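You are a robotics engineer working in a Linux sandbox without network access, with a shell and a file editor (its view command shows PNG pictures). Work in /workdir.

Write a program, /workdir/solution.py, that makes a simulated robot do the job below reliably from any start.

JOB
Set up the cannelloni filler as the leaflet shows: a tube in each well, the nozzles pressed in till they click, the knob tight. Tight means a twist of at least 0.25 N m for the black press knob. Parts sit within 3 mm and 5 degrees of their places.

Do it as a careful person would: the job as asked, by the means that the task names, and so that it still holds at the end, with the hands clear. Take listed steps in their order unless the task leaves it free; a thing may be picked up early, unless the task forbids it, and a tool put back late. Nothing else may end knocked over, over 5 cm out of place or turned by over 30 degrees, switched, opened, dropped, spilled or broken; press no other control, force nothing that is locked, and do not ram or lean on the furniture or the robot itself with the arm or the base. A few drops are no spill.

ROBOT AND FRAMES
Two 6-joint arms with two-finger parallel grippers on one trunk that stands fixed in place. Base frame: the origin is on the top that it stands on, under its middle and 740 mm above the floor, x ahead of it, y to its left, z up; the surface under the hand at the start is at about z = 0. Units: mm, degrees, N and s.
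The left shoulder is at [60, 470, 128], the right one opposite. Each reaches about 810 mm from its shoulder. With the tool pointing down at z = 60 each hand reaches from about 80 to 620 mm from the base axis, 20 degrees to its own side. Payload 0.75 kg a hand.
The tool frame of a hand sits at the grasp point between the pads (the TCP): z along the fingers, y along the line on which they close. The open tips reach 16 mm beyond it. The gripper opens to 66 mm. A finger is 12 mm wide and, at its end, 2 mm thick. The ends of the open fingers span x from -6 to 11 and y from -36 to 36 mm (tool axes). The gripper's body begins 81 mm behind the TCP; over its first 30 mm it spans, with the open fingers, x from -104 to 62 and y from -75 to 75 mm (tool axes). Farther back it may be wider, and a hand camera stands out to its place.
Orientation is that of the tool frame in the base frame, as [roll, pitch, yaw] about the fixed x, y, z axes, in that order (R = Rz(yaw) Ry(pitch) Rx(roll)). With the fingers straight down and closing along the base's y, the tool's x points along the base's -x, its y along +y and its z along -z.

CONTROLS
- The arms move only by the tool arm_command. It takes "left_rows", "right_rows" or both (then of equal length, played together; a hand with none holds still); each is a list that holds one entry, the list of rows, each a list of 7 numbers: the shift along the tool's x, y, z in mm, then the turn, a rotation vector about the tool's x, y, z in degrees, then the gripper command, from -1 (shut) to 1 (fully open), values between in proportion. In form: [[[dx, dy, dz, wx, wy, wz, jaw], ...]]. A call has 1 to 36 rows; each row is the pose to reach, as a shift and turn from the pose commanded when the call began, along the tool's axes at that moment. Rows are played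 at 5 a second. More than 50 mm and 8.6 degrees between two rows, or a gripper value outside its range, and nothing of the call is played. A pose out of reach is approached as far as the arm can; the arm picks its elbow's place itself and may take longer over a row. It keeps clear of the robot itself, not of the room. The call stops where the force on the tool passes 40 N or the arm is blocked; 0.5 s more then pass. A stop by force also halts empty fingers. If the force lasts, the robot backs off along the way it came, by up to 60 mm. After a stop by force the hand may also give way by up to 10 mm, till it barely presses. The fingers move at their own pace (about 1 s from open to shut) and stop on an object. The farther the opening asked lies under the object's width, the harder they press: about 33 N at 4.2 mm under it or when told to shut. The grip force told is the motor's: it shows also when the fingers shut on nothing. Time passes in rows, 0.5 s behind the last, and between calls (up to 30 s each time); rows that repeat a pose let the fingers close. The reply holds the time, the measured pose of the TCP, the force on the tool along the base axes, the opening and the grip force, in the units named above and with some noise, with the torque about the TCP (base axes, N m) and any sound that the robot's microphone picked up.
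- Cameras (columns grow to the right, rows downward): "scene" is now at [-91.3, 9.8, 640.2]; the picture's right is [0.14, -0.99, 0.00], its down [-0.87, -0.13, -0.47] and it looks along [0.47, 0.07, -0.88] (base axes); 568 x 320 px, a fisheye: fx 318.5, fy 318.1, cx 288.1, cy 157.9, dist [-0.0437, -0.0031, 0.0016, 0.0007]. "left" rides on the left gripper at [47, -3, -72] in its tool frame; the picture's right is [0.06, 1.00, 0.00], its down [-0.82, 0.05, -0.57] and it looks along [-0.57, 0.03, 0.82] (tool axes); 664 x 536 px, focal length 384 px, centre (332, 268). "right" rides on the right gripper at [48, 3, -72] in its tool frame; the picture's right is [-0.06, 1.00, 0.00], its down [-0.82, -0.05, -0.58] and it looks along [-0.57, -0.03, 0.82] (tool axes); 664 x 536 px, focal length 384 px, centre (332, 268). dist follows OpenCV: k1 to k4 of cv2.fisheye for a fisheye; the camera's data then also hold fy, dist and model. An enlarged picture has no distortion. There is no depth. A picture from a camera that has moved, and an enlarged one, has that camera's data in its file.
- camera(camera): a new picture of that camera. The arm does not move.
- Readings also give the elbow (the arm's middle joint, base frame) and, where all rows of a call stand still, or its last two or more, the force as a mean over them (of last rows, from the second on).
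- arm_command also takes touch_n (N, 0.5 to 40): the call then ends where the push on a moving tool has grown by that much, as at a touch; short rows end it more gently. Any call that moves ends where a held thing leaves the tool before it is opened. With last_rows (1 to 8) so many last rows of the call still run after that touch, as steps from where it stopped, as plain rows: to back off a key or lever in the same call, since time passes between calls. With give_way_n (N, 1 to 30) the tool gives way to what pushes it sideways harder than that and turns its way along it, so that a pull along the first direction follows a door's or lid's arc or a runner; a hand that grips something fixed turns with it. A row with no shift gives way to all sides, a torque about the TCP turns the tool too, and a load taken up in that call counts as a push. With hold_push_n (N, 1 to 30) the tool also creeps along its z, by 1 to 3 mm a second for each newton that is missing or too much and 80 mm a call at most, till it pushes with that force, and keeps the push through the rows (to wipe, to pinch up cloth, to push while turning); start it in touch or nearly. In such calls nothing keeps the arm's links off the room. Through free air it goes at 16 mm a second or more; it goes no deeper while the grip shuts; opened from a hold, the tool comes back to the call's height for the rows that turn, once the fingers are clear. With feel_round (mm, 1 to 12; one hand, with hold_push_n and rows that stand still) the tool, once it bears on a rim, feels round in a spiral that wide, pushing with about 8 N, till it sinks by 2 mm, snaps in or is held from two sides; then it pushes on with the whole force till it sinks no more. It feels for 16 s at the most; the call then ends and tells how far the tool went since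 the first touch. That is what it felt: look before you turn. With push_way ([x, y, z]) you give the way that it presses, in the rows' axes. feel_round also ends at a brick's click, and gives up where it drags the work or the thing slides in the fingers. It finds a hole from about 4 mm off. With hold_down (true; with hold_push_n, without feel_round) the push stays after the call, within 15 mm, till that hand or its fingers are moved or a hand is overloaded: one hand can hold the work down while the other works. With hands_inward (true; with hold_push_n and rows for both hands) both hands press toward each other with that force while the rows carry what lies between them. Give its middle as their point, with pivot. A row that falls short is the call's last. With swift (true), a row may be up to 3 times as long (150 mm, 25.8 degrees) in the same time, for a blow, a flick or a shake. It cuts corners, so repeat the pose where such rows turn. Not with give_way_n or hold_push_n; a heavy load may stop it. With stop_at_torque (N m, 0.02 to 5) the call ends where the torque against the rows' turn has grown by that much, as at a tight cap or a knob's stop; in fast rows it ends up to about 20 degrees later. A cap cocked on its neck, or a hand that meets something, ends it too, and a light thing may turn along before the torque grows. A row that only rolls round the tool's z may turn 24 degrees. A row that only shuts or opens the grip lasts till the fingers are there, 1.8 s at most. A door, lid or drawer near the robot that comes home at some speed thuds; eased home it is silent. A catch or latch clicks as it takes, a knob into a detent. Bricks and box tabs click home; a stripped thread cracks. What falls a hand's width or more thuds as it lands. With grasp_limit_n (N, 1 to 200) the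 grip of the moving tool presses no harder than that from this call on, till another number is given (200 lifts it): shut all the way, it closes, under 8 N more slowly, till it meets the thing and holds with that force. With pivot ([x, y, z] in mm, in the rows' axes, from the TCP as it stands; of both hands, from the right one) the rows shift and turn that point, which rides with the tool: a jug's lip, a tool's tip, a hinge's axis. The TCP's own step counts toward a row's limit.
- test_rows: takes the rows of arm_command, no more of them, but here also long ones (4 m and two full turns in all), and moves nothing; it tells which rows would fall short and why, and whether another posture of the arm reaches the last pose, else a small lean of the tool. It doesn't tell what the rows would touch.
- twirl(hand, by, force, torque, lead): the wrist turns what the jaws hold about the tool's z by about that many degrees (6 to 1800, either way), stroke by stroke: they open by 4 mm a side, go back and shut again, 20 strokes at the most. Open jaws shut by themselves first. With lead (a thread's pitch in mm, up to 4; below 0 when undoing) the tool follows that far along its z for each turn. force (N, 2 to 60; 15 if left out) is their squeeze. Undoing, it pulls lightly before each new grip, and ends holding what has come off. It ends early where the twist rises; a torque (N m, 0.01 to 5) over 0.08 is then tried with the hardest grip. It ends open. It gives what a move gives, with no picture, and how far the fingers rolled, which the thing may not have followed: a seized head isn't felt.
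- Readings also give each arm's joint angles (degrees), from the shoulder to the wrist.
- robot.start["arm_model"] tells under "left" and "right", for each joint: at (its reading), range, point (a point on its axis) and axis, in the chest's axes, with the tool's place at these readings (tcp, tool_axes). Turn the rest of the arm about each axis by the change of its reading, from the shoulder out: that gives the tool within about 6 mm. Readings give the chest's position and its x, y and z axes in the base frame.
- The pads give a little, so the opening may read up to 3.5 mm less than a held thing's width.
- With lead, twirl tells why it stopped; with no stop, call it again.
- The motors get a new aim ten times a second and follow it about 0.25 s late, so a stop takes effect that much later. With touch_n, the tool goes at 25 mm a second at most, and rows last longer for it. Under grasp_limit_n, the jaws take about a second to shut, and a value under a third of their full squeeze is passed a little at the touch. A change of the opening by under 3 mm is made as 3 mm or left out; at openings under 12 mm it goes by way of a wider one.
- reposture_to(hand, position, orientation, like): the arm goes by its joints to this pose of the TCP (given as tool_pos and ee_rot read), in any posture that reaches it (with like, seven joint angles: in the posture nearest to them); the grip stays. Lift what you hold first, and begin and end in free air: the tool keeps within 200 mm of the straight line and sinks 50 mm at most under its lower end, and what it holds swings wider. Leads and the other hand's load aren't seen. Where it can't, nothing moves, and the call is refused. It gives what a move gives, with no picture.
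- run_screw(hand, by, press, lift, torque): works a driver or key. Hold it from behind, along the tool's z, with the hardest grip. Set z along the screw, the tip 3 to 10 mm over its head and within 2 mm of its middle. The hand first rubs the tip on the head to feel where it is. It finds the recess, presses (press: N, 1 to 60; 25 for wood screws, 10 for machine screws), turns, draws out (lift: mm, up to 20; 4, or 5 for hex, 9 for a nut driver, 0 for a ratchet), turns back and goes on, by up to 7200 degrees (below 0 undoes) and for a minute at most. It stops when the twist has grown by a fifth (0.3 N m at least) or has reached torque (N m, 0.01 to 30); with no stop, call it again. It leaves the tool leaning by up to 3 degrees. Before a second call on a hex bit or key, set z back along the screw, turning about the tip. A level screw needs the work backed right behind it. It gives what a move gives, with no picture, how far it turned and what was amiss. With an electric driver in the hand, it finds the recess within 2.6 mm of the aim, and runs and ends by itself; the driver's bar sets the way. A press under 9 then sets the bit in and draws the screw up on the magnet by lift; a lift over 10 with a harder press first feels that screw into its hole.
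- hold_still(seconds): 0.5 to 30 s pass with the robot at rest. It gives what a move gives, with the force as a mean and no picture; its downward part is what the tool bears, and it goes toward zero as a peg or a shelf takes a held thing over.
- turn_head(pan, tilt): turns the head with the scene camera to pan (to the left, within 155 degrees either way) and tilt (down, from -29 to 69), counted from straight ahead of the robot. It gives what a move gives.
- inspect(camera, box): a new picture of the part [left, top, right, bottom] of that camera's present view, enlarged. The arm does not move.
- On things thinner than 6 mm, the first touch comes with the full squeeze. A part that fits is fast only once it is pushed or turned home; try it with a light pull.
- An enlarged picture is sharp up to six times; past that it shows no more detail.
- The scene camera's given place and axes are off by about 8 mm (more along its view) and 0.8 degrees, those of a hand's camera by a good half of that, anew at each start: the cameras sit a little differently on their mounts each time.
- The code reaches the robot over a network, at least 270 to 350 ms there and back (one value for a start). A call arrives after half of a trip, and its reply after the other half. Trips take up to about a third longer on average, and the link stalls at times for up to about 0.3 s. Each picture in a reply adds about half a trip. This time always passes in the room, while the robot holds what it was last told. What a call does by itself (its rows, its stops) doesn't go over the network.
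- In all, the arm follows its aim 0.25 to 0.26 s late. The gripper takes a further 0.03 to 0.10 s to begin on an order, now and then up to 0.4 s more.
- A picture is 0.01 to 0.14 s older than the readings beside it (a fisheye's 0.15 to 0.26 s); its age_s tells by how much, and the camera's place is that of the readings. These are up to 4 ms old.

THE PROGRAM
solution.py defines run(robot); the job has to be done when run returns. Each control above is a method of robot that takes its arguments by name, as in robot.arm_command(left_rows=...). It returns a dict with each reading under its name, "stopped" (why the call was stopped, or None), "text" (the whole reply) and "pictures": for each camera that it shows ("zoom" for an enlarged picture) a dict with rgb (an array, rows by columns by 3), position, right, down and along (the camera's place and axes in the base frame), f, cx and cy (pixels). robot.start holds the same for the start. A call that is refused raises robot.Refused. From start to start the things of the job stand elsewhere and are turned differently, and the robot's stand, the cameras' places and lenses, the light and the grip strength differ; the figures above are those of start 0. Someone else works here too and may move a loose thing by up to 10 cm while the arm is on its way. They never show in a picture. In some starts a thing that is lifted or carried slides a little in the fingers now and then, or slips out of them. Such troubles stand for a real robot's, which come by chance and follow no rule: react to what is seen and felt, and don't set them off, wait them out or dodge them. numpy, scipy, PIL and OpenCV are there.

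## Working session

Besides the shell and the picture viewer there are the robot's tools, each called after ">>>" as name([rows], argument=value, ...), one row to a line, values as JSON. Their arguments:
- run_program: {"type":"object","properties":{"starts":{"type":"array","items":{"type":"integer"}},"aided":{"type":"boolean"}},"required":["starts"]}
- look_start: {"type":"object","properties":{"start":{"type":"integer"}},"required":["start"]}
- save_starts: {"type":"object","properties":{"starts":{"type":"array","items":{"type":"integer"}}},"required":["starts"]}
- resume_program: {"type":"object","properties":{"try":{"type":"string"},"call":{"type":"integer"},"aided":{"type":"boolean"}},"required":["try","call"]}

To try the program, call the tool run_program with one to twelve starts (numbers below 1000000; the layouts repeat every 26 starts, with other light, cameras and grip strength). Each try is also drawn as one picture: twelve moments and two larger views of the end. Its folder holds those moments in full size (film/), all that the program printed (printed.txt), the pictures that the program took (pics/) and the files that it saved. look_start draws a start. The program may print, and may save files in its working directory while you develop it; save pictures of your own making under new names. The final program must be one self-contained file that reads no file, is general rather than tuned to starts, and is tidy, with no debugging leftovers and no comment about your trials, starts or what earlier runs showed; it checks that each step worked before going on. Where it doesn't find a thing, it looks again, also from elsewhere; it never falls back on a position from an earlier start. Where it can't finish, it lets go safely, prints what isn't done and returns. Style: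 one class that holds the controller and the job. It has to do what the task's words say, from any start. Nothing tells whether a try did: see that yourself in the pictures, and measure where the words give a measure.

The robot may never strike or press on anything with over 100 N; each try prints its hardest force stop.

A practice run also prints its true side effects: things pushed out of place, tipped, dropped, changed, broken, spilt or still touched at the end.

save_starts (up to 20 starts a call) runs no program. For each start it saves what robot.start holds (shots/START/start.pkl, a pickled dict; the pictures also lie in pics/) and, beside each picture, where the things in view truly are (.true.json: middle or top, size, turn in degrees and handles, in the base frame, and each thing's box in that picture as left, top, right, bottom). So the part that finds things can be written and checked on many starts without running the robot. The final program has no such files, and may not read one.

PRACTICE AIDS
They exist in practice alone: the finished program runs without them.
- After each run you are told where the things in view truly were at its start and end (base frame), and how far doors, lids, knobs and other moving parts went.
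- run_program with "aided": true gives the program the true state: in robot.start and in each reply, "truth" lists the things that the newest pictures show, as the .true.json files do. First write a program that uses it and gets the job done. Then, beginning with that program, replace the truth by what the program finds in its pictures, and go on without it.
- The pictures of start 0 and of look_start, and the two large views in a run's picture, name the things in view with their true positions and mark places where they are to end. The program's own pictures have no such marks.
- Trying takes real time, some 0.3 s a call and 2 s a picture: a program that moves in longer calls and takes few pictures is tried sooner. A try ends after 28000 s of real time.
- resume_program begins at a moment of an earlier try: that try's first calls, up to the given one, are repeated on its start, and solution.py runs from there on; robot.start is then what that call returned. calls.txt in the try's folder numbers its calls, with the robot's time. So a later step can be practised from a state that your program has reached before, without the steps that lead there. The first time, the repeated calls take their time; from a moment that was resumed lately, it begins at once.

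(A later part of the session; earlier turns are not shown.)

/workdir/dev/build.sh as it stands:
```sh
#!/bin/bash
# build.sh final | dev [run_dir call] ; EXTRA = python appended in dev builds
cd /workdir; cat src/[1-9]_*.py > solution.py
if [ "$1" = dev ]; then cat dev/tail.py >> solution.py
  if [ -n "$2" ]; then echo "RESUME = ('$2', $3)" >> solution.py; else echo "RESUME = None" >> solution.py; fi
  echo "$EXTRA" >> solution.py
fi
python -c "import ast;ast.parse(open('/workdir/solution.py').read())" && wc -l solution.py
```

```bash
cd /workdir && sed -n 1,330p src/5_job.py
```

```text
    # ---- Planning how to take a part and where to put it.

    def the(self, kind):
        return next(thing for thing in self.things if thing.kind == kind)

    def seats(self, kind):
        """The places of a kind of part, in the base's frame."""
        return [shift(x, y, PARTS[kind].seat) for x, y in (six(WELL_CIRCLE) if SHAPES[kind].count == 6 else [(0, 0)])]

    def slots(self, kind):
        """The thing that the kind of part is fitted to, and the free places in its frame."""
        anchor = self.the(PARTS[kind].on)
        places = shift(z=-PARTS[anchor.kind].seat if anchor.kind in PARTS else 0) @ self.seats(kind)
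        taken = [thing.pose[:2, 3] for thing in self.things if thing.kind == kind and thing.placed]
        return anchor, [place for place in places if all(norm((anchor.pose @ place)[:2, 3] - spot) > 20 for spot in taken)]

    def on_filler(self, shape, pose):
        return norm((apply(pose, shape.middle) - self.base.pose[:3, 3])[:2]) < 100 and not at_rest(shape, pose)

    def grips(self, kind, tilts, height=None):
        """Poses of the tool in the part's frame, by lean and by azimuth, and a cost for each lean."""
        part = PARTS[kind]
        sides = (1, -1) if part.aside else (1,)
        leans = [shift(0, side * part.aside, height or part.height) @ turn(Y, 180 + tilt) @ shift(*-PAD)
                 for tilt in tilts for side in sides]
        return turn(Z, AZIMUTHS) @ np.array(leans)[:, None], np.repeat(0.3 * np.arange(len(tilts)), len(sides))[:, None]

    def effort(self, arm, stages, opening, leeway):
        """A cost for going through the stages, each an array of tool poses: infinite where the arm can't."""
        q = self.solve(arm, np.array(stages))
        margin, dread = joint_margin(q - arm.offset).min(0), self.dread(arm, stages[0])
        room = np.where((margin > -leeway) & (dread < 2.2), 30.0, -np.inf)
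        for stage in q:
            free = room > 2 - leeway
            if free.any():
                room[free] = np.minimum(room[free], self.clearance(arm, stage[free], opening)[0])
        cost = 10 / room.clip(2, 12) + 6 / (margin.clip(0) + 3) + (2 - room).clip(0) + (-margin).clip(0) + 3 * dread
        cost += 0.25 * (28 - q[0, ..., 2]).clip(0)  # nearly stretched, the arm overshoots
        return np.where(room > 2 - leeway, cost, np.inf)

    def dread(self, arm, tools):
        """About how many setbacks the arm has had with its tool in such a pose."""
        count = np.zeros(tools.shape[:-2])
        for snag in [pose for which, pose in self.snags if which is arm]:
            alike = np.exp(((tools[..., :3, :3] * snag[:3, :3]).sum((-1, -2)) - 3) / 0.2)
            count += alike * (norm(tools[..., :2, 3] - snag[:2, 3], axis=-1) < 40)
        return count

    def pick_effort(self, arm, kind, tools, leeway=0.0):
        part = PARTS[kind]
        stages = [tools @ shift(z=-back) for back in (0, STANDOFF / 2, STANDOFF)] + [shift(z=25) @ tools]
        return self.effort(arm, stages, part.width + part.slack, leeway) + 6 * abs(tools[..., Z, Y])

    def place_effort(self, arm, kind, tools, leeway=0.0):
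        part = PARTS[kind]
        heights = np.linspace(0, self.hover(kind), 2 + int(self.hover(kind) / 35))
        stages = [shift(z=height) @ tools for height in heights] + [tools @ shift(z=-28)]
        return self.effort(arm, stages, part.width + 9, leeway)

    def hover(self, kind):
        """How high over its seat a part is held for the last look."""
        return (ROD_TOP + 10 if kind == 'barrel' else PARTS[kind].entry + 14) - PARTS[kind].seat

    def stances(self, kind, pose):
        """The poses that a part may be taken to have: some can go in with either end up."""
        return [pose, overturned(SHAPES[kind], pose)] if SHAPES[kind].reversible and tilt_of(pose) > 45 else [pose]

    def placements(self, kind):
        """For each arm and free place: the cost of each grip for putting the part there. Awkward places come first."""
        anchor, slots = self.slots(kind)
        grips, penalty = self.grips(kind, PARTS[kind].tilts)
        period = 6 if kind == 'disc' else 1
        options = []
        for slot in slots:
            costs = [self.place_effort(arm, kind, anchor.pose @ slot @ grips) + penalty for arm in self.arms]
            costs = [np.tile(cost.reshape(len(cost), -1, period).min(1), len(AZIMUTHS) // period) for cost in costs]
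            ease = sum(np.isfinite(cost).any(1).sum() for cost in costs)
            options += [Record(arm=arm, slot=slot, cost=cost + 0.5 * ease) for arm, cost in zip(self.arms, costs)]
        return options

    def direct_plans(self, kind, pose, placements):
        """The ways to take a part at the pose straight to a place, each the best of its sort."""
        grips = self.grips(kind, PARTS[kind].tilts)[0]
        plans = []
        for stance in self.stances(kind, pose):
            for arm in self.arms:
                wanted = [option for option in placements if option.arm is arm and np.isfinite(option.cost).any()]
                picks = self.pick_effort(arm, kind, stance @ grips) if wanted else None
                for option in wanted:
                    cost = picks + option.cost
                    best = np.unravel_index(cost.argmin(), cost.shape)
                    if np.isfinite(cost[best]):
                        plans.append(Record(cost=cost[best], arm=arm, stance=stance, grip=grips[best], leeway=0.0, slot=option.slot))
        return plans

    def free_spots(self, kind, thing):
        """Poses in which the part could be laid on the table, the roomiest within both arms' reach first."""
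        shape = SHAPES[kind]
        spots = grid([110, 480, -390, 400], 30) + [0, 0, 5]
        others = [(other.shape, other.pose) for other in self.things if other is not thing] + self.robot_parts([])
        room = np.min([distance(other, apply(inverse(pose), spots)) for other, pose in others], 0) - norm(shape.skin[:, :2], axis=1).max()
        merit = room.clip(None, 70) - 0.15 * np.max([norm(spots - shoulder(hand), axis=1) for hand in SIDE], 0)
        chosen = []
        for i in np.argsort(-merit):
            if room[i] > 25 and all(norm(spots[i] - spots[j]) > 55 for j in chosen):
                chosen.append(i)
        rest = shape.rests[0]
        if tilt_of(thing.pose) > 125:  # upside down, it first has to come onto its side
            rest = (100, -apply(resting(shape, (100, 0)), shape.skin)[:, Z].min())
        return [shift(*spots[i, :2]) @ resting(shape, rest, yaw) for i in chosen[:14] for yaw in range(0, 360, 45 if rest[0] else 360)]

    def relay_picks(self, thing, leeway=0.0):
        """The best grips for moving a part, for each arm and stance that has one. With leeway, any grip is tried."""
        kind = thing.kind
        grips, penalty = self.grips(kind, RELAY_TILTS if tilt_of(thing.pose) > 45 else PARTS[kind].tilts + (20, 0))
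        if leeway:
            top = thing.shape.skin[:, Z].max()
            grips, penalty = np.vstack([self.grips(kind, ALL_TILTS, height)[0] for height in (None, top - 11, top / 2 + 1)]), 0
        picks = []
        for arm in self.arms:
            for stance in self.stances(kind, thing.pose):
                cost = self.pick_effort(arm, kind, stance @ grips, leeway) + penalty / 3
                rows = np.isfinite(cost).any(1)
                picks += [Record(arm=arm, stance=stance, grips=grips[rows], cost=cost[rows], leeway=leeway)] * bool(rows.any())
        return picks

    def relay_plan(self, thing, picks, placements):
        """A way to lay the part where, and so that, it can then be taken straight to a place."""
        kind, home = thing.kind, thing.pose
        plans = []
        for spot in self.free_spots(kind, thing) if picks else []:
            thing.pose = spot
            onward = 0.0
            if at_rest(thing.shape, spot):
                onward = min((plan.cost for plan in self.direct_plans(kind, spot, placements)), default=np.inf)
            for pick in picks if np.isfinite(onward) else []:
                cost = pick.cost + self.pick_effort(pick.arm, kind, spot @ pick.grips).min(1, keepdims=True) + onward
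                best = np.unravel_index(cost.argmin(), cost.shape)
                if np.isfinite(cost[best]):
                    plans.append(Record(cost=cost[best], arm=pick.arm, stance=pick.stance, grip=pick.grips[best],
                                        leeway=pick.leeway, thing=thing, slot=None, spot=spot))
            if len(plans) >= 6:
                break
        thing.pose = home
        return cheapest(plans)

    def early_plan(self, kind):
        """A way to move a later part out of a corner that the growing filler would close."""
        present, plans = self.things, []
        for later in STEPS[STEPS.index(kind) + 1:]:
            built = [Record(kind=earlier, shape=SHAPES[earlier], pose=self.base.pose @ seat, placed=True)
                     for earlier in STEPS[:STEPS.index(later)] for seat in self.seats(earlier)]
            for thing in self.loose(later):
                near = norm(thing.pose[:2, 3] - self.base.pose[:2, 3]) < 190 + thing.shape.radius
                picks = self.relay_picks(thing) if near else []
                if picks:
                    self.things = built + present
                    now, then = (min((pick.cost.min() for pick in some), default=np.inf) for some in (picks, self.relay_picks(thing)))
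                    if then > now + 2.5:
                        plans.append(self.relay_plan(thing, picks, self.placements(later)))
                    self.things = present
        return cheapest(plans)

    def plan(self, kind):
        """The best way to get on with a kind of part: straight to a place, else by way of the table, else with less room."""
        placements, loose = self.placements(kind), self.loose(kind)
        loose = [thing for thing in loose if self.on_filler(thing.shape, thing.pose)] or loose
        plan = cheapest(Record(thing=thing, **vars(plan)) for thing in loose for plan in self.direct_plans(kind, thing.pose, placements))
        for leeway in (0, 0.5, 2.5, 5):
            plan = plan or cheapest(self.relay_plan(thing, self.relay_picks(thing, leeway), placements) for thing in loose)
        return plan

    # ---- Taking a part.

    def look_round(self, arm, thing):
        """Measures a part and its neighbours from close by."""
        view = self.hand_view(arm)
        middle = apply(thing.pose, thing.shape.middle)
        fit = self.refit(view, thing, 5)
        if thing.kind == 'knob' or thing.kind == 'nozzle' and abs(tilt_of(thing.pose) - 90) > 45:
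            thing.pose = overturned(thing.shape, thing.pose)  # from afar it looks the same with either end up
            fit = max(fit, self.refit(view, thing, 5), key=lambda fit: fit.merit)
        if fit.share < 0.62 or fit.count < 35:
            self.disbelieve(thing)
            self.discover([view], [thing.kind], area_round(middle, 120))
            raise RuntimeError('the %s is not where it was' % thing.kind)
        thing.pose = fit.pose
        for other in [other for kind in STEPS for other in self.loose(kind) if other is not thing]:
            if norm(other.pose[:3, 3] - middle) < 160 + other.shape.radius and self.shown(view, other) > 0.7:
                fit = self.refit(view, other, 4)
                if fit.share > 0.75 and fit.count > 40:
                    other.pose = fit.pose

    def pick(self, plan):
        arm, thing, part = plan.arm, plan.thing, PARTS[plan.thing.kind]
        self.travel(arm, self.solve(arm, plan.stance @ plan.grip @ shift(z=-STANDOFF)), part.width + part.slack)
        believed = thing.pose
        self.look_round(arm, thing)
        stance = thing.pose @ inverse(believed) @ plan.stance
        if tilt_of(stance) < 45 and thing.kind != 'disc':
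            stance = stance @ turn(Z, -untwist(inverse(plan.stance) @ stance)[5])
        spins = np.array([0, -4, 4, -8, 8, -14, 14, -20, 20] if thing.kind != 'disc' else [0, -3, 3])
        grips = turn(Z, spins) @ plan.grip
        cost = self.pick_effort(arm, thing.kind, stance @ grips, plan.leeway + 1.5) + 0.03 * abs(spins)
        if not np.isfinite(cost.min()):
            return False
        grip = grips[cost.argmin()]
        tool = stance @ grip
        self.trim(arm)
        if norm(apply(inverse(tool) @ self.tool(arm), PAD)[:2] - PAD[:2]) > 25:
            self.cross(arm, self.solve(arm, tool @ shift(z=-STANDOFF)))
        self.glide(arm, tool @ shift(z=-26))
        self.trim(arm)
        self.glide(arm, tool, 8.0)
        if norm(apply(self.tool(arm), PAD) - apply(tool, PAD)) > 7:
            raise RuntimeError('something is in the way of the fingers')
        self.settle(arm, PAD, apply(tool, PAD), *((0.9, 1.3) if arm.goal[2] > 56 else (1.4, 1.7)))
        self.set_jaws(arm, 0.0, grasp_limit_n=part.force)
        if not self.holds(arm, thing):
            if not at_rest(thing.shape, thing.pose):
                self.back_off(arm)
                self.disbelieve(thing)
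            raise RuntimeError('the fingers missed the %s' % thing.kind)
        arm.held, arm.grip = thing, inverse(stance) @ self.tool(arm)
        arm.grip = arm.grip @ shift(y=apply(inverse(arm.grip), apply(grip, PAD))[Y])
        self.lift(arm)
        self.measure_grip(arm, self.hand_view(arm))
        return True

    def lift(self, arm):
        """Raises the held part straight up, off the table or out of the filler."""
        thing, height = arm.held, 25.0
        pose = self.tool(arm) @ inverse(arm.grip)
        if self.on_filler(thing.shape, pose):
            height = max(PARTS[thing.kind].seat + self.hover(thing.kind) - apply(pose, thing.shape.skin)[:, Z].min(), 3)
        self.glide(arm, shift(z=height) @ self.tool(arm, arm.goal), 8.0)

    # ---- Putting a part down.

    def measure_grip(self, arm, view):
        """Finds how the held part sits in the fingers."""
        thing, tool = arm.held, self.tool(arm)
        view, pads = self.without(view, thing), tool @ shift(*PAD)
        fit = refine(view, thing.shape, thing.pose, pads, [1.2, 0.5, 1.2, 0.5, 0.6, 0.5], reaches=(5, 4, 3, 3, 2, 2))
        for sigma, blur, tries in (([2.5, 0.7, 2.5, 1.5, 4, 1.5], 1.2, 2500), ([7, 1, 9, 4, 12, 4], 2.0, 8000)):
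            if fit.share < 0.75:
                fit = max(fit, locate(view, thing.shape, thing.pose, pads, sigma, blur, tries), key=lambda fit: fit.share)
        if fit.share > 0.5:
            thing.pose, arm.grip = fit.pose, inverse(fit.pose) @ tool
        return fit.share > 0.5

    def measure_anchor(self, view, anchor):
        """The pose of a part of the filler as this arm in this posture sees it."""
        if anchor.kind == 'disc':
            return self.measure_disc(view)
        view = self.without(view, anchor)
        if anchor is self.base:
            fit = refine(view, anchor.shape, anchor.pose, anchor.pose, [0.8, 0.8, 0.6, 0.15, 0.15, 0.2])
        else:
            fit = locate(view, anchor.shape, anchor.pose, anchor.pose, [1.2, 1.2, 0.8, 0.15, 0.15, 3], blur=1.5, tries=1200)
        return fit.pose if fit.share > 0.6 and fit.count > 40 else anchor.pose

    def measure_disc(self, view, rim=True):
        """As measure_anchor. The disc has play on its rod, so its turn is taken up for good."""
        disc, nozzles = self.the('disc'), [thing for thing in self.things if thing.kind == 'nozzle' and thing.placed]
        holes = apply(disc.pose, np.c_[six(WELL_CIRCLE), np.zeros(6)])
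        shape = nozzle_disc([norm(holes - nozzle.pose[:3, 3], axis=1).argmin() for nozzle in nozzles], rim)
        fit = locate(self.without(view, disc, *nozzles), shape, disc.pose, disc.pose, [1.2, 1.2, 1, 0.2, 0.2, 3], blur=1.5, tries=1200)
        if fit.share < 0.6 or fit.count < 40:
            return disc.pose
        disc.pose = disc.pose @ turn(Z, fit.change[5])
        return fit.pose

    def skew(self, disc):
        """By how much a pose of the disc is turned from where its holes lie over the wells."""
        return (untwist(inverse(self.base.pose) @ disc)[5] + 30) % 60 - 30

    def put(self, arm, slot):
        """Fits the held part into its place."""
        thing = arm.held
        kind, part = thing.kind, PARTS[thing.kind]
        anchor, hover = self.slots(kind)[0], self.hover(kind)
        spins = turn(Z, np.arange(0, 360, 60 if kind == 'disc' else 5.0))
        slot = self.best_spin(arm, anchor.pose, slot @ spins)
        self.travel(arm, self.solve(arm, shift(z=hover) @ anchor.pose @ slot @ arm.grip, 17))
        self.sounds = ''
        for attempt in range(6):
            view = self.hand_view(arm)
            self.measure_grip(arm, view)
            seen = self.measure_anchor(view, anchor)
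            seat = shift(*apply(turn(Z, 100 * attempt), [0.5 * attempt * (attempt > 1), 0, 0])) @ seen @ slot
            gate = shift(z=part.entry - part.seat + 5) @ seat
            self.trim(arm)
            self.glide(arm, gate @ arm.grip, 10.0)
            self.settle(arm, inverse(arm.grip)[:3, 3], gate[:3, 3], 0.7, 2.8)
            if kind == 'nozzle':
                done = self.press(arm, seat, seen @ turn(Z, -self.skew(seen)) @ slot)
            else:
                done = self.lower(arm, seat) and self.is_down(arm, seat)
            if done:
                break
            self.glide(arm, shift(z=hover) @ seat @ arm.grip, 10.0)
        else:
            raise RuntimeError('the %s does not go in' % kind)
        if kind == 'barrel':
            self.square(arm)
        self.let_go(arm)
        self.check(arm, thing, seen @ slot, anchor, slot)

    def best_spin(self, arm, frame, places):
        cost = self.place_effort(arm, arm.held.kind, frame @ places @ arm.grip, 5.0)
        if not np.isfinite(cost.min()):
            raise RuntimeError('the %s cannot be put in as it is held' % arm.held.kind)
        return places[cost.argmin()]

    def lower(self, arm, seat):
        """Lowers the held part from the gate to its seat, and tells whether it got there."""
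        kind, part = arm.held.kind, PARTS[arm.held.kind]
        foot, depth = inverse(arm.grip)[:3, 3], part.entry - part.seat
        for k, height in enumerate(np.linspace(depth - 8, -1.5, 2 + int(depth / 45))):
            if k == 0 or depth < 20:
                self.nudge(arm, foot, seat[:3, 3] + [0, 0, height])
            else:
                self.glide(arm, shift(z=height) @ seat @ arm.grip, 6.0)
            limit = seat[Z, 3] + height + (10 if k else 4.5)
            if kind == 'barrel' and k == 0 or part.entry == ROD_TOP and apply(self.tool(arm), foot)[Z] > limit:
                self.wiggle(arm, foot)
            if apply(self.tool(arm), foot)[Z] > limit:
                return False
```

```bash
cd /workdir && sed -n 331,620p src/5_job.py
```

```text
        return True

    def is_down(self, arm, seat):
        self.measure_grip(arm, self.hand_view(arm))
        return arm.held.pose[Z, 3] - seat[Z, 3] < 4.5

    def press(self, arm, seat, true_seat):
        """Pushes the held nozzle home till it clicks, and leaves it over its tube: the disc turns with it."""
        if not self.lower(arm, seat):
            return False
        foot, rest, aside = inverse(arm.grip)[:3, 3], arm.order, 0.0
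        round_ = np.cross([0, 0, 1], seat[:3, 3] - self.base.pose[:3, 3]) / WELL_CIRCLE
        for force in (7, 12, 16, 20, 23, 26, 29, 31, 33, 35):
            if 'snap' in self.sounds or norm(self.reply[arm.hand + '_ft_force']) > 32:
                break
            aside = np.clip(aside + 1.2 * round_ @ (true_seat[:3, 3] - apply(self.tool(arm), foot)), -7, 7)
            self.push(arm, foot, aside * round_ - [0, 0, force], rest)
        self.push(arm, foot, np.zeros(3), rest)
        if 'snap' not in self.sounds:
            return False
        for _ in range(4):
            self.trim(arm)
            place = apply(self.tool(arm), foot)
            error = round_ @ (true_seat[:3, 3] - place)
            if abs(error) < 0.9:
                break
            self.nudge(arm, foot, place + error * round_)
        return True

    def square(self, arm):
        """Turns the disc by the held, seated barrel till its nozzles stand over the wells."""
        for _ in range(5):
            disc = self.measure_disc(self.hand_view(arm), rim=False)
            if abs(self.skew(disc)) < 1.1:
                break
            self.trim(arm)
            self.glide(arm, disc @ turn(Z, -self.skew(disc)) @ shift(z=-1) @ inverse(disc) @ self.tool(arm), 3.0)

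    def let_go(self, arm):
        thing = arm.held
        thing.pose, arm.held = self.tool(arm) @ inverse(arm.grip), None
        self.set_jaws(arm, PARTS[thing.kind].width + 9)
        self.glide(arm, self.tool(arm, arm.goal) @ shift(z=-STANDOFF), 10.0)

    def check(self, arm, thing, seat, anchor, slot):
        """Looks whether a part that was let go sits in its place. The barrel has to be seen whole for that."""
        limits, square = [4.5, 4, 4], True
        if thing.kind == 'barrel':
            options = self.viewpoints(arm, apply(seat, thing.shape.middle), (190, 220, 250), 20)
            self.travel(arm, options[norm(options - arm.goal, axis=1).argmin()], FULL_OPENING)
        view = self.hand_view(arm)
        if thing.kind == 'barrel':
            disc = self.measure_disc(view, rim=False)
            seat, limits, square = disc @ slot, [3, 2.6, 3], abs(self.skew(disc)) < 2.5
        fit = locate(self.without(view, thing), thing.shape, seat, seat, [1.5, 1.5, 2.5, 1, 1, 2], blur=1.2)
        if fit.share < 0.7:
            wider = locate(self.without(view, thing), thing.shape, seat, seat, [5, 5, 8, 8, 8, 5], blur=2.0, tries=8000)
            fit = wider if wider.share > fit.share + 0.12 else fit
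        errors = np.array([norm(fit.change[:2]), abs(fit.change[Z]), norm(fit.change[3:5])])
        thing.pose = fit.pose
        thing.placed = thing.kind == 'nozzle' or bool(fit.share > 0.48 and (errors < limits).all() and square)
        if not thing.placed:
            if fit.share < 0.6:
                self.forget(thing)
            raise RuntimeError('the %s is not in its place' % thing.kind)
        if thing.kind == 'nozzle':
            self.measure_anchor(view, anchor)
        thing.pose = anchor.pose @ slot @ turn(Z, fit.change[5])

    def lay(self, arm, spots):
        """Sets the held part down on the table, at the handiest of the spots."""
        thing = arm.held
        places = (np.array(spots)[:, None] @ turn(Z, AZIMUTHS)).reshape(-1, 4, 4)
        cost = self.pick_effort(arm, thing.kind, places @ arm.grip, 4.0)
        if not np.isfinite(cost.min()):
            raise RuntimeError('the %s cannot be set down as it is held' % thing.kind)
        spot = places[cost.argmin()]
        self.travel(arm, self.solve(arm, shift(z=25) @ spot @ arm.grip))
        self.measure_grip(arm, self.hand_view(arm))
        middle, target = apply(inverse(arm.grip), thing.shape.middle), apply(spot, thing.shape.middle)
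        self.trim(arm)
        self.glide(arm, shift(z=7) @ spot @ arm.grip, 8.0)
        self.trim(arm)
        self.nudge(arm, middle, target - [0, 0, 1])
        self.let_go(arm)
        thing.pose = shift(*(apply(thing.pose, thing.shape.middle) - target)[:2]) @ spot
        if not at_rest(thing.shape, spot):
            self.forget(thing)
            self.search()

    # ---- Tightening the knob.

    def over_knob(self, arm, knob):
        """The tool's pose round the knob with the wrist wound back, and as nearly along the rod as a bent elbow allows."""
        point = apply(knob.pose, [0, 0, PARTS['knob'].height])
        x, y, _ = point - shoulder(arm.hand)
        leans = turn(Z, np.degrees(np.arctan2(y, x))) @ turn(Y, 180 - np.arange(0, 6, 0.25))
        q = self.solve(arm, shift(*point) @ leans @ shift(*-AXLE))
        q[:, 5] = arm.offset[5] - SIDE[arm.hand] * STROKE / 2
        return self.tool(arm, q[np.argmax(joint_margin(q - arm.offset).clip(None, 6))])

    def roll(self, arm, angle, step, **options):
        """Turns the tool about its axis, clockwise as seen from behind, by about step degrees a row."""
        change = SIDE[arm.hand] * angle * np.eye(6)[5]
        arm.goal = arm.goal + change
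        self.send(arm, arm.order + np.linspace(0, 1, 2 + int(abs(angle) / step))[1:, None] * change, **options)

    def measure_knob(self, arm, knob):
        view = self.without(self.hand_view(arm), knob, self.base)
        for spread, tries in ((1.2, 600), (6, 4000)):
            fits = [locate(view, knob.shape, knob.pose @ turn(Z, spin), knob.pose, [spread, spread, 1.5, 0.4, 0.4, 5], 1.2, tries)
                    for spin in (0, 15, 30)]
            fit = max(fits, key=lambda fit: fit.merit)
            if fit.share > 0.6:
                break
        if fit.share < 0.45:
            raise RuntimeError('the knob is not to be seen on the rod')
        knob.pose = shift(*fit.pose[:3, 3]) @ turn(Z, untwist(fit.pose)[5])

    def torque(self, arm):
        return self.reply[arm.hand + '_wrist_torque'][Z]

    def wound(self, arm):
        """How far the wrist is turned clockwise from its middle."""
        return SIDE[arm.hand] * self.reading(arm)[5]

    def snug(self, arm):
        """Turns the knob on in small steps while it resists, and tells whether it came tight."""
        self.set_jaws(arm, 0.0, grasp_limit_n=200)
        easy = 0
        while easy < 4 and self.wound(arm) < 160:
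            self.roll(arm, 3.5, 2)
            if self.torque(arm) > KNOB_TWIST:
                return True
            easy = easy + 1 if self.torque(arm) < 0.14 else 0
        self.set_jaws(arm, 0.0, grasp_limit_n=KNOB_SQUEEZE)
        return False

    def stroke(self, arm):
        """Grips the knob, turns it through the wrist's range and lets go. Tells whether it came tight."""
        self.set_jaws(arm, 0.0, grasp_limit_n=KNOB_SQUEEZE)
        if not self.holds(arm, self.the('knob')):
            raise RuntimeError('the fingers missed the knob')
        self.nudge(arm, AXLE, apply(self.tool(arm, arm.goal), AXLE) - [0, 0, 1])
        tight = False
        for _ in range(8):
            if tight or self.wound(arm) > STROKE / 2 - 8:
                break
            self.roll(arm, min(STROKE / 2 - self.wound(arm), STROKE / 2), 7, stop_at_torque=0.14)
            tight = bool(self.reply['stopped'] or self.torque(arm) > 0.18) and self.snug(arm)
        self.relax(arm)
        self.set_jaws(arm, PARTS['knob'].width + PARTS['knob'].slack)
        return tight

    def tighten(self):
        """Runs the knob down the rod, stroke by stroke, till it is tight on the piston."""
        knob, part = self.the('knob'), PARTS['knob']
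        arm = min(self.arms, key=lambda arm: norm(shoulder(arm.hand) - knob.pose[:3, 3]))
        self.travel(arm, self.solve(arm, self.over_knob(arm, knob) @ shift(x=-30, z=-15)), part.width + part.slack)
        for _ in range(14):
            self.measure_knob(arm, knob)
            tool = self.over_knob(arm, knob)
            error = apply(tool, AXLE) - apply(self.tool(arm), AXLE)
            if norm(error[:2]) > 1.8 or abs(error[Z]) > 3.5 or tilt_of(inverse(tool) @ self.tool(arm)) > 1.5:
                self.glide(arm, tool, 8.0)
                self.settle(arm, AXLE, apply(tool, AXLE), 1.5, 4.0)
            self.relax(arm)
            tight = self.stroke(arm)
            if tight:
                break
            for angle in [-STROKE / 4 - self.wound(arm) / 2] * 2:
                self.roll(arm, angle, 20)
        self.measure_knob(arm, knob)
        self.follow(arm, self.raised(arm, arm.goal, 35), 10.0)
        self.tight = tight and knob.pose[Z, 3] < KNOB_DOWN + 3
        if not self.tight:
            raise RuntimeError('the knob does not come down tight')

    # ---- The steps.

    def remaining(self, kind):
        return SHAPES[kind].count - sum(thing.kind == kind and thing.placed for thing in self.things)

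    def advance(self, kind):
        """Brings one part to its place, or to where it can be taken better."""
        if not self.loose(kind):
            self.search()
        if not self.loose(kind):
            self.vain_searches += 1
            raise RuntimeError('no %s is to be found' % kind)
        plan = self.early_plan(kind) or self.plan(kind)
        if not plan:
            self.snags = []
            raise RuntimeError('no way to take a %s' % kind)
        if self.pick(plan):
            if plan.slot is None:
                self.lay(plan.arm, [plan.spot])
            else:
                self.put(plan.arm, plan.slot)

    def back_off(self, arm):
        """Relieves an arm and draws it out of a tight spot."""
        if arm.held and not self.holds(arm, arm.held):
            arm.held.pose = self.tool(arm) @ inverse(arm.grip)
            self.forget(arm.held)
            arm.held = None
        arm.goal, arm.bias = self.joints(arm), np.zeros(6)
        if arm.held:
            self.lift(arm)
        elif self.clearance(arm, arm.goal[None], self.width(arm))[0][0] < 15:
            if self.width(arm) > 2 and arm.opening < self.width(arm) + 4:
                self.set_jaws(arm, min(self.width(arm) + 9, FULL_OPENING))
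            self.glide(arm, self.tool(arm) @ shift(z=-STANDOFF), 10.0)

    def empty_hand(self, arm):
        self.back_off(arm)
        if arm.held:
            self.lay(arm, self.free_spots(arm.held.kind, arm.held))

    def set_down(self, arm):
        """Lowers the held part onto whatever lies under it, and lets go."""
        for _ in range(30):
            target = shift(z=-10) @ self.tool(arm, arm.goal)
            self.glide(arm, target, 4.0)
            if self.tool(arm)[Z, 3] > target[Z, 3] + 6:
                break
        self.let_go(arm)

    def recover(self):
        """Empties the hands after a setback and looks over the table again."""
        self.snags += [(arm, self.tool(arm)) for arm in self.arms if not self.parked(arm)]
        for arm in self.arms:
            self.empty_hand(arm)
        if self.ready:
            self.search()

    def to_do(self):
        """The steps that aren't done yet, in their order."""
        return ['preparing'] * (not self.ready) + [kind for kind in STEPS if self.remaining(kind)] + ['tightening'] * (not self.tight)

    def attempt(self, action, *arguments):
        """Tells whether an action went through without a setback."""
        try:
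            action(*arguments)
        except (RuntimeError, self.robot.Refused) as setback:
            print('Setback: %s.' % setback)
            return False
        return True

    def take(self, step):
        if step == 'preparing':
            self.prepare()
        elif step == 'tightening':
            self.tighten()
        else:
            self.advance(step)

    def finish(self):
        """Leaves both hands open, empty and clear of the work."""
        for arm in self.arms:
            if arm.held and not self.attempt(self.empty_hand, arm):
                self.attempt(self.set_down, arm)
            for _ in range(2):
                if self.attempt(self.park, arm):
                    break
                self.attempt(self.back_off, arm)

    def work(self):
        tries, setbacks, upset = Counter(), Counter(), False
        while self.to_do():
            step = self.to_do()[0]
            if setbacks[step] > 9 or tries[step] > 40 or self.vain_searches > 3:
                break
            upset = not ((not upset or self.attempt(self.recover)) and self.attempt(self.take, step))
            tries[step] += 1
            setbacks[step] += upset
        self.finish()
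        left = ['%d %s' % (self.remaining(step), step) if step in STEPS else step for step in self.to_do()]
        print('Not done: %s.' % ', '.join(left) if left else 'The filler is set up.')


def run(robot):
    Filler(robot).work()
```

```bash
cd /workdir && EXTRA="" bash dev/build.sh dev && tail -5 solution.py
```

```text
1962 solution.py
SKIP = (); SEED = 0; HOVER = {}
_remaining = Filler.remaining
Dev.remaining = lambda self, kind: 0 if kind in SKIP else _remaining(self, kind)
RESUME = None
```

>>> run_program(starts=[82,104,105,106,107,108,109,110], aided=true)

```text
start 82: the program ran to its end; ended at 1379 s after 588 calls; force stops 0; side effects: none; picture: runs/034_start82/film.png
truly, at the start (base frame, mm): cannelloni tube middle [128.0, 173.0, 45.0], turned -30.0 degrees; cannelloni tube middle [397.0, 416.0, 45.0], turned 9.0 degrees; cannelloni tube middle [191.0, 478.0, 45.0], turned 30.0 degrees; cannelloni tube middle [216.0, 388.0, 45.0], turned 91.0 degrees; cannelloni tube middle [447.0, 135.0, 45.0], turned 174.0 degrees; cannelloni tube middle [194.0, 229.0, 45.0], turned -132.0 degrees; black spacer sleeve middle [265.0, 400.0, 48.0], turned -96.0 degrees; white nozzle disc middle [445.0, 245.0, 15.0], turned -90.0 degrees; clear barrel middle [295.0, -464.0, 28.0], turned -41.0 degrees; blue piston middle [431.0, -262.0, 20.0], turned -74.0 degrees; red nozzle middle [177.0, 130.0, 10.0], turned -107.0 degrees; red nozzle middle [135.0, -184.0, 10.0], turned -95.0 degrees; red nozzle middle [386.0, -126.0, 10.0], turned -98.0 degrees; red nozzle middle [157.0, -107.0, 10.0], turned -55.0 degrees; red nozzle middle [459.0, 51.0, 10.0], turned 149.0 degrees; red nozzle middle [500.0, -57.0, 10.0], turned 98.0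 degrees
truly, at the end (base frame, mm): cannelloni tube middle [281.0, 34.0, 59.0], turned 170.0 degrees; cannelloni tube middle [281.0, -16.0, 59.0], turned -143.0 degrees; cannelloni tube middle [325.0, -41.0, 59.0], turned -65.0 degrees; white nozzle disc middle [325.0, 10.0, 125.0], turned -90.0 degrees; clear barrel middle [325.0, 10.0, 145.0], turned -115.0 degrees; blue piston middle [325.0, 10.0, 160.0], turned -149.0 degrees; red nozzle middle [368.0, 35.0, 111.0], turned 65.0 degrees; red nozzle middle [281.0, 35.0, 111.0], turned 133.0 degrees; red nozzle middle [325.0, -40.0, 111.0], turned -47.0 degrees; red nozzle middle [282.0, -15.0, 111.0], turned -150.0 degrees; red nozzle middle [368.0, -15.0, 111.0], turned -63.0 degrees; black press knob middle [325.0, 10.0, 189.0], turned 163.0 degrees; nozzle block middle [265.0, -190.0, 17.0], turned -90.0 degrees
[308] Setback: the right arm was stopped: stopped in row 31 (right hand): the held thing left the tool; the commanded pose is now the measured one.
[382] Setback: the right arm was stopped: stopped in row 7 (right hand): the held thing left the tool; the commanded pose is now the measured one.
[428] Setback: the piston is not where it was.
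[588] The filler is set up.
[588] placed 17 cpu 78 wall 1535

start 104: the program ran to its end; ended at 1219 s after 538 calls; force stops 0; side effects: none; picture: runs/034_start104/film.png
truly, at the start (base frame, mm): cannelloni tube middle [188.0, 134.0, 45.0], turned 156.0 degrees; cannelloni tube middle [390.0, 163.0, 45.0], turned -98.0 degrees; cannelloni tube middle [125.0, 296.0, 45.0], turned -52.0 degrees; cannelloni tube middle [294.0, 418.0, 45.0], turned -144.0 degrees; cannelloni tube middle [296.0, 527.0, 45.0], turned 85.0 degrees; cannelloni tube middle [188.0, 242.0, 45.0], turned 108.0 degrees; black spacer sleeve middle [163.0, -34.0, 48.0], turned 61.0 degrees; white nozzle disc middle [412.0, 295.0, 15.0], turned -95.0 degrees; clear barrel middle [286.0, -401.0, 28.0], turned 29.0 degrees; blue piston middle [435.0, -215.0, 20.0], turned -89.0 degrees; red nozzle middle [108.0, -78.0, 10.0], turned 87.0 degrees; red nozzle middle [486.0, -81.0, 10.0], turned -120.0 degrees; red nozzle middle [483.0, -431.0, 10.0], turned 107.0 degrees; red nozzle middle [554.0, -361.0, 10.0], turned -42.0 degrees; red nozzle middle [303.0, -271.0, 10.0], turned -156.0 degrees; red nozzle middle [181.0, -185.0, 10.0], turned -56.0 degrees
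truly, at the end (base frame, mm): cannelloni tube middle [283.0, 35.0, 59.0], turned 168.0 degrees; cannelloni tube middle [281.0, -16.0, 59.0], turned -78.0 degrees; black spacer sleeve middle [326.0, 10.0, 62.0], turned 72.0 degrees; white nozzle disc middle [325.0, 10.0, 125.0], turned -90.0 degrees; clear barrel middle [325.0, 11.0, 145.0], turned -86.0 degrees; blue piston middle [325.0, 10.0, 160.0], turned -21.0 degrees; red nozzle middle [282.0, 35.0, 111.0], turned 155.0 degrees; red nozzle middle [368.0, 35.0, 111.0], turned 56.0 degrees; red nozzle middle [282.0, -15.0, 111.0], turned -156.0 degrees; red nozzle middle [325.0, -40.0, 111.0], turned -67.0 degrees; red nozzle middle [369.0, -15.0, 111.0], turned -50.0 degrees; red nozzle middle [325.0, 60.0, 111.0], turned 80.0 degrees; black press knob middle [325.0, 10.0, 189.0], turned -131.0 degrees; nozzle block middle [265.0, -190.0, 17.0], turned -90.0 degrees
[538] The filler is set up.
[538] placed 17 cpu 68 wall 1404

start 105: the program ran to its end; ended at 1146 s after 519 calls; force stops 0; side effects: none; picture: runs/034_start105/film.png
truly, at the start (base frame, mm): cannelloni tube middle [79.0, -54.0, 45.0], turned 173.0 degrees; cannelloni tube middle [312.0, 338.0, 45.0], turned -42.0 degrees; cannelloni tube middle [156.0, 302.0, 45.0], turned -57.0 degrees; cannelloni tube middle [461.0, 287.0, 45.0], turned -176.0 degrees; cannelloni tube middle [255.0, 75.0, 45.0], turned -121.0 degrees; cannelloni tube middle [283.0, 155.0, 45.0], turned -162.0 degrees; black spacer sleeve middle [467.0, -11.0, 48.0], turned 44.0 degrees; white nozzle disc middle [418.0, 157.0, 15.0], turned -90.0 degrees; clear barrel middle [303.0, -600.0, 28.0], turned 115.0 degrees; blue piston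 middle [413.0, -285.0, 20.0], turned -157.0 degrees; red nozzle middle [164.0, 10.0, 10.0], turned 86.0 degrees; red nozzle middle [162.0, -381.0, 10.0], turned 85.0 degrees; red nozzle middle [80.0, -199.0, 10.0], turned -80.0 degrees; red nozzle middle [356.0, -413.0, 10.0], turned 116.0 degrees; red nozzle middle [131.0, -136.0, 10.0], turned 156.0 degrees; red nozzle middle [136.0, -203.0, 10.0], turned -64.0 degrees
truly, at the end (base frame, mm): cannelloni tube middle [369.0, -114.0, 59.0], turned 157.0 degrees; cannelloni tube middle [281.0, -65.0, 59.0], turned -23.0 degrees; cannelloni tube middle [324.0, -40.0, 59.0], turned 42.0 degrees; cannelloni tube middle [283.0, -116.0, 59.0], turned -126.0 degrees; cannelloni tube middle [326.0, -139.0, 59.0], turned -128.0 degrees; white nozzle disc middle [325.0, -90.0, 125.0], turned 149.0 degrees; clear barrel middle [325.0, -89.0, 145.0], turned -4.0 degrees; blue piston middle [324.0, -90.0, 160.0], turned 172.0 degrees; red nozzle middle [281.0, -114.0, 111.0], turned -134.0 degrees; red nozzle middle [326.0, -40.0, 111.0], turned 48.0 degrees; red nozzle middle [369.0, -66.0, 111.0], turned 65.0 degrees; red nozzle middle [324.0, -140.0, 111.0], turned -67.0 degrees; red nozzle middle [282.0, -64.0, 111.0], turned 132.0 degrees; red nozzle middle [368.0, -116.0, 111.0], turned -59.0 degrees; black press knob middle [325.0, -90.0, 189.0], turned -11.0 degrees; nozzle block middle [265.0, -290.0, 17.0], turned -90.0 degrees
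[266] Setback: the right arm does not reach so far.
[519] The filler is set up.
[519] placed 17 cpu 68 wall 1368

start 106: the program ran to its end; ended at 1166 s after 510 calls; force stops 0; side effects: none; picture: runs/034_start106/film.png
truly, at the start (base frame, mm): cannelloni tube middle [421.0, 455.0, 45.0], turned -173.0 degrees; cannelloni tube middle [187.0, 211.0, 45.0], turned -168.0 degrees; cannelloni tube middle [360.0, 436.0, 45.0], turned 127.0 degrees; cannelloni tube middle [268.0, 380.0, 45.0], turned 0.0 degrees; cannelloni tube middle [278.0, 536.0, 45.0], turned -109.0 degrees; cannelloni tube middle [280.0, 180.0, 45.0], turned 109.0 degrees; black spacer sleeve middle [486.0, 53.0, 48.0], turned 136.0 degrees; white nozzle disc middle [470.0, 255.0, 15.0], turned -82.0 degrees; clear barrel middle [446.0, -449.0, 28.0], turned -125.0 degrees; blue piston middle [441.0, -235.0, 20.0], turned -85.0 degrees; red nozzle middle [107.0, 11.0, 10.0], turned 170.0 degrees; red nozzle middle [194.0, -41.0, 10.0], turned -30.0 degrees; red nozzle middle [156.0, 65.0, 10.0], turned -66.0 degrees; red nozzle middle [150.0, -113.0, 10.0], turned -2.0 degrees; red nozzle middle [463.0, -113.0, 10.0], turned 68.0 degrees; red nozzle middle [97.0, -192.0, 10.0], turned 11.0 degrees
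truly, at the end (base frame, mm): cannelloni tube middle [281.0, 35.0, 59.0], turned 102.0 degrees; cannelloni tube middle [282.0, -16.0, 59.0], turned 93.0 degrees; white nozzle disc middle [325.0, 10.0, 125.0], turned -90.0 degrees; clear barrel middle [326.0, 9.0, 145.0], turned -178.0 degrees; blue piston middle [325.0, 10.0, 160.0], turned -20.0 degrees; red nozzle middle [325.0, 60.0, 111.0], turned 78.0 degrees; red nozzle middle [325.0, -40.0, 111.0], turned -73.0 degrees; red nozzle middle [282.0, -16.0, 111.0], turned -158.0 degrees; red nozzle middle [368.0, -15.0, 111.0], turned -35.0 degrees; red nozzle middle [281.0, 34.0, 111.0], turned 151.0 degrees; black press knob middle [325.0, 10.0, 189.0], turned 160.0 degrees; nozzle block middle [265.0, -190.0, 17.0], turned -90.0 degrees
[510] The filler is set up.
[510] placed 17 cpu 65 wall 1319

start 107: the program ran to its end; ended at 1183 s after 521 calls; force stops 0; side effects: none; picture: runs/034_start107/film.png
truly, at the start (base frame, mm): cannelloni tube middle [297.0, 184.0, 45.0], turned -29.0 degrees; cannelloni tube middle [487.0, 285.0, 45.0], turned 92.0 degrees; cannelloni tube middle [153.0, 366.0, 45.0], turned -111.0 degrees; cannelloni tube middle [208.0, 269.0, 45.0], turned -135.0 degrees; cannelloni tube middle [375.0, 354.0, 45.0], turned 83.0 degrees; cannelloni tube middle [191.0, 49.0, 45.0], turned 81.0 degrees; black spacer sleeve middle [227.0, 189.0, 48.0], turned -63.0 degrees; white nozzle disc middle [425.0, 149.0, 15.0], turned -85.0 degrees; clear barrel middle [271.0, -490.0, 28.0], turned -70.0 degrees; blue piston middle [409.0, -282.0, 20.0], turned -89.0 degrees; red nozzle middle [142.0, -204.0, 10.0], turned 167.0 degrees; red nozzle middle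 [515.0, -459.0, 10.0], turned 50.0 degrees; red nozzle middle [162.0, -286.0, 10.0], turned 167.0 degrees; red nozzle middle [477.0, 12.0, 10.0], turned 43.0 degrees; red nozzle middle [295.0, 67.0, 10.0], turned 83.0 degrees; red nozzle middle [543.0, -342.0, 10.0], turned -85.0 degrees
truly, at the end (base frame, mm): cannelloni tube middle [282.0, -116.0, 59.0], turned 13.0 degrees; cannelloni tube middle [281.0, -66.0, 59.0], turned -65.0 degrees; white nozzle disc middle [325.0, -90.0, 125.0], turned -150.0 degrees; clear barrel middle [325.0, -90.0, 145.0], turned 178.0 degrees; blue piston middle [325.0, -90.0, 160.0], turned -108.0 degrees; red nozzle middle [325.0, -140.0, 111.0], turned -69.0 degrees; red nozzle middle [369.0, -116.0, 111.0], turned -70.0 degrees; red nozzle middle [282.0, -115.0, 111.0], turned -151.0 degrees; red nozzle middle [282.0, -65.0, 111.0], turned 126.0 degrees; red nozzle middle [325.0, -40.0, 111.0], turned 86.0 degrees; red nozzle middle [369.0, -66.0, 111.0], turned 62.0 degrees; black press knob middle [325.0, -90.0, 189.0], turned -35.0 degrees; nozzle block middle [265.0, -290.0, 17.0], turned -90.0 degrees; filler foot middle [325.0, -90.0, 99.0], turned -90.0 degrees
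[521] The filler is set up.
[521] placed 17 cpu 71 wall 1399

start 108: the program ran to its end; ended at 1235 s after 533 calls; force stops 0; side effects: none; picture: runs/034_start108/film.png
truly, at the start (base frame, mm): cannelloni tube middle [128.0, 173.0, 45.0], turned -30.0 degrees; cannelloni tube middle [397.0, 416.0, 45.0], turned 9.0 degrees; cannelloni tube middle [191.0, 478.0, 45.0], turned 31.0 degrees; cannelloni tube middle [215.0, 388.0, 45.0], turned 91.0 degrees; cannelloni tube middle [447.0, 135.0, 45.0], turned 174.0 degrees; cannelloni tube middle [194.0, 229.0, 45.0], turned -132.0 degrees; black spacer sleeve middle [265.0, 400.0, 48.0], turned -96.0 degrees; white nozzle disc middle [445.0, 245.0, 15.0], turned -90.0 degrees; clear barrel middle [295.0, -464.0, 28.0], turned -41.0 degrees; blue piston middle [431.0, -262.0, 20.0], turned -74.0 degrees; red nozzle middle [177.0, 130.0, 10.0], turned -107.0 degrees; red nozzle middle [135.0, -184.0, 10.0], turned -95.0 degrees; red nozzle middle [386.0, -126.0, 10.0], turned -98.0 degrees; red nozzle middle [157.0, -107.0, 10.0], turned -55.0 degrees; red nozzle middle [459.0, 51.0, 10.0], turned 149.0 degrees; red nozzle middle [500.0, -57.0, 10.0], turned 98.0 degrees
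truly, at the end (base frame, mm): cannelloni tube middle [281.0, 35.0, 59.0], turned -160.0 degrees; cannelloni tube middle [281.0, -15.0, 59.0], turned -8.0 degrees; white nozzle disc middle [325.0, 10.0, 125.0], turned -89.0 degrees; clear barrel middle [325.0, 11.0, 145.0], turned -169.0 degrees; blue piston middle [325.0, 10.0, 160.0], turned -84.0 degrees; red nozzle middle [368.0, 36.0, 111.0], turned 66.0 degrees; red nozzle middle [281.0, 35.0, 111.0], turned 147.0 degrees; red nozzle middle [368.0, -14.0, 111.0], turned -6.0 degrees; red nozzle middle [282.0, -15.0, 111.0], turned -155.0 degrees; red nozzle middle [325.0, -40.0, 111.0], turned -84.0 degrees; black press knob middle [325.0, 10.0, 189.0], turned 164.0 degrees; nozzle block middle [265.0, -190.0, 17.0], turned -90.0 degrees
[533] The filler is set up.
[533] placed 17 cpu 63 wall 1392

start 109: the program ran to its end; ended at 1263 s after 548 calls; force stops 0; side effects: none; picture: runs/034_start109/film.png
truly, at the start (base frame, mm): cannelloni tube middle [308.0, 113.0, 45.0], turned 180.0 degrees; cannelloni tube middle [166.0, 31.0, 45.0], turned -140.0 degrees; cannelloni tube middle [177.0, -53.0, 45.0], turned -126.0 degrees; cannelloni tube middle [216.0, 121.0, 45.0], turned -170.0 degrees; cannelloni tube middle [402.0, 308.0, 45.0], turned 1.0 degrees; cannelloni tube middle [144.0, 161.0, 45.0], turned -41.0 degrees; black spacer sleeve middle [502.0, 308.0, 48.0], turned 63.0 degrees; white nozzle disc middle [421.0, 172.0, 15.0], turned -92.0 degrees; clear barrel middle [430.0, -573.0, 28.0], turned 74.0 degrees; blue piston middle [412.0, -295.0, 20.0], turned -66.0 degrees; red nozzle middle [79.0, -320.0, 10.0], turned 126.0 degrees; red nozzle middle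 [93.0, -260.0, 10.0], turned -129.0 degrees; red nozzle middle [172.0, -153.0, 10.0], turned -35.0 degrees; red nozzle middle [387.0, 39.0, 10.0], turned -13.0 degrees; red nozzle middle [145.0, -317.0, 10.0], turned 100.0 degrees; red nozzle middle [154.0, -229.0, 10.0], turned 148.0 degrees
truly, at the end (base frame, mm): cannelloni tube middle [282.0, -65.0, 59.0], turned -150.0 degrees; cannelloni tube middle [370.0, -114.0, 59.0], turned -125.0 degrees; cannelloni tube middle [326.0, -140.0, 59.0], turned -126.0 degrees; cannelloni tube middle [282.0, -113.0, 59.0], turned -88.0 degrees; white nozzle disc middle [325.0, -90.0, 125.0], turned 151.0 degrees; clear barrel middle [325.0, -90.0, 145.0], turned -54.0 degrees; blue piston middle [325.0, -90.0, 160.0], turned -86.0 degrees; red nozzle middle [281.0, -66.0, 111.0], turned 150.0 degrees; red nozzle middle [368.0, -64.0, 111.0], turned 55.0 degrees; red nozzle middle [369.0, -114.0, 111.0], turned -44.0 degrees; red nozzle middle [282.0, -116.0, 111.0], turned -165.0 degrees; red nozzle middle [324.0, -40.0, 111.0], turned -180.0 degrees; red nozzle middle [326.0, -140.0, 111.0], turned -74.0 degrees; black press knob middle [325.0, -90.0, 189.0], turned -83.0 degrees; nozzle block middle [265.0, -290.0, 17.0], turned -90.0 degrees; filler foot middle [325.0, -90.0, 99.0], turned -90.0 degrees
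[548] The filler is set up.
[548] placed 17 cpu 69 wall 1404

start 110: the program ran to its end; ended at 1186 s after 522 calls; force stops 0; side effects: none; picture: runs/034_start110/film.png
truly, at the start (base frame, mm): cannelloni tube middle [245.0, 228.0, 45.0], turned -26.0 degrees; cannelloni tube middle [115.0, -116.0, 45.0], turned 5.0 degrees; cannelloni tube middle [249.0, 293.0, 45.0], turned -150.0 degrees; cannelloni tube middle [378.0, 56.0, 45.0], turned 100.0 degrees; cannelloni tube middle [299.0, 114.0, 45.0], turned -50.0 degrees; cannelloni tube middle [490.0, -4.0, 45.0], turned 131.0 degrees; black spacer sleeve middle [418.0, 125.0, 48.0], turned -109.0 degrees; white nozzle disc middle [492.0, 279.0, 15.0], turned -7.0 degrees; clear barrel middle [320.0, -525.0, 28.0], turned -163.0 degrees; blue piston middle [443.0, -277.0, 20.0], turned 77.0 degrees; red nozzle middle [85.0, -247.0, 10.0], turned -164.0 degrees; red nozzle middle [259.0, 48.0, 10.0], turned -26.0 degrees; red nozzle middle [189.0, -114.0, 10.0], turned -172.0 degrees; red nozzle middle [463.0, -104.0, 10.0], turned 148.0 degrees; red nozzle middle [136.0, -332.0, 10.0], turned -161.0 degrees; red nozzle middle [469.0, -442.0, 10.0], turned 31.0 degrees
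truly, at the end (base frame, mm): cannelloni tube middle [282.0, -66.0, 59.0], turned 13.0 degrees; cannelloni tube middle [369.0, -115.0, 59.0], turned -49.0 degrees; cannelloni tube middle [280.0, -116.0, 59.0], turned -47.0 degrees; cannelloni tube middle [327.0, -40.0, 59.0], turned 53.0 degrees; white nozzle disc middle [325.0, -90.0, 125.0], turned 29.0 degrees; clear barrel middle [326.0, -90.0, 145.0], turned 98.0 degrees; blue piston middle [325.0, -90.0, 160.0], turned 66.0 degrees; red nozzle middle [324.0, -140.0, 111.0], turned -55.0 degrees; red nozzle middle [369.0, -66.0, 111.0], turned 70.0 degrees; red nozzle middle [326.0, -40.0, 111.0], turned 119.0 degrees; red nozzle middle [282.0, -65.0, 111.0], turned 141.0 degrees; red nozzle middle [281.0, -115.0, 111.0], turned -155.0 degrees; black press knob middle [325.0, -90.0, 189.0], turned -116.0 degrees; nozzle block middle [265.0, -290.0, 17.0], turned -90.0 degrees; filler foot middle [325.0, -90.0, 99.0], turned -90.0 degrees
[522] The filler is set up.
[522] placed 17 cpu 71 wall 1315
```

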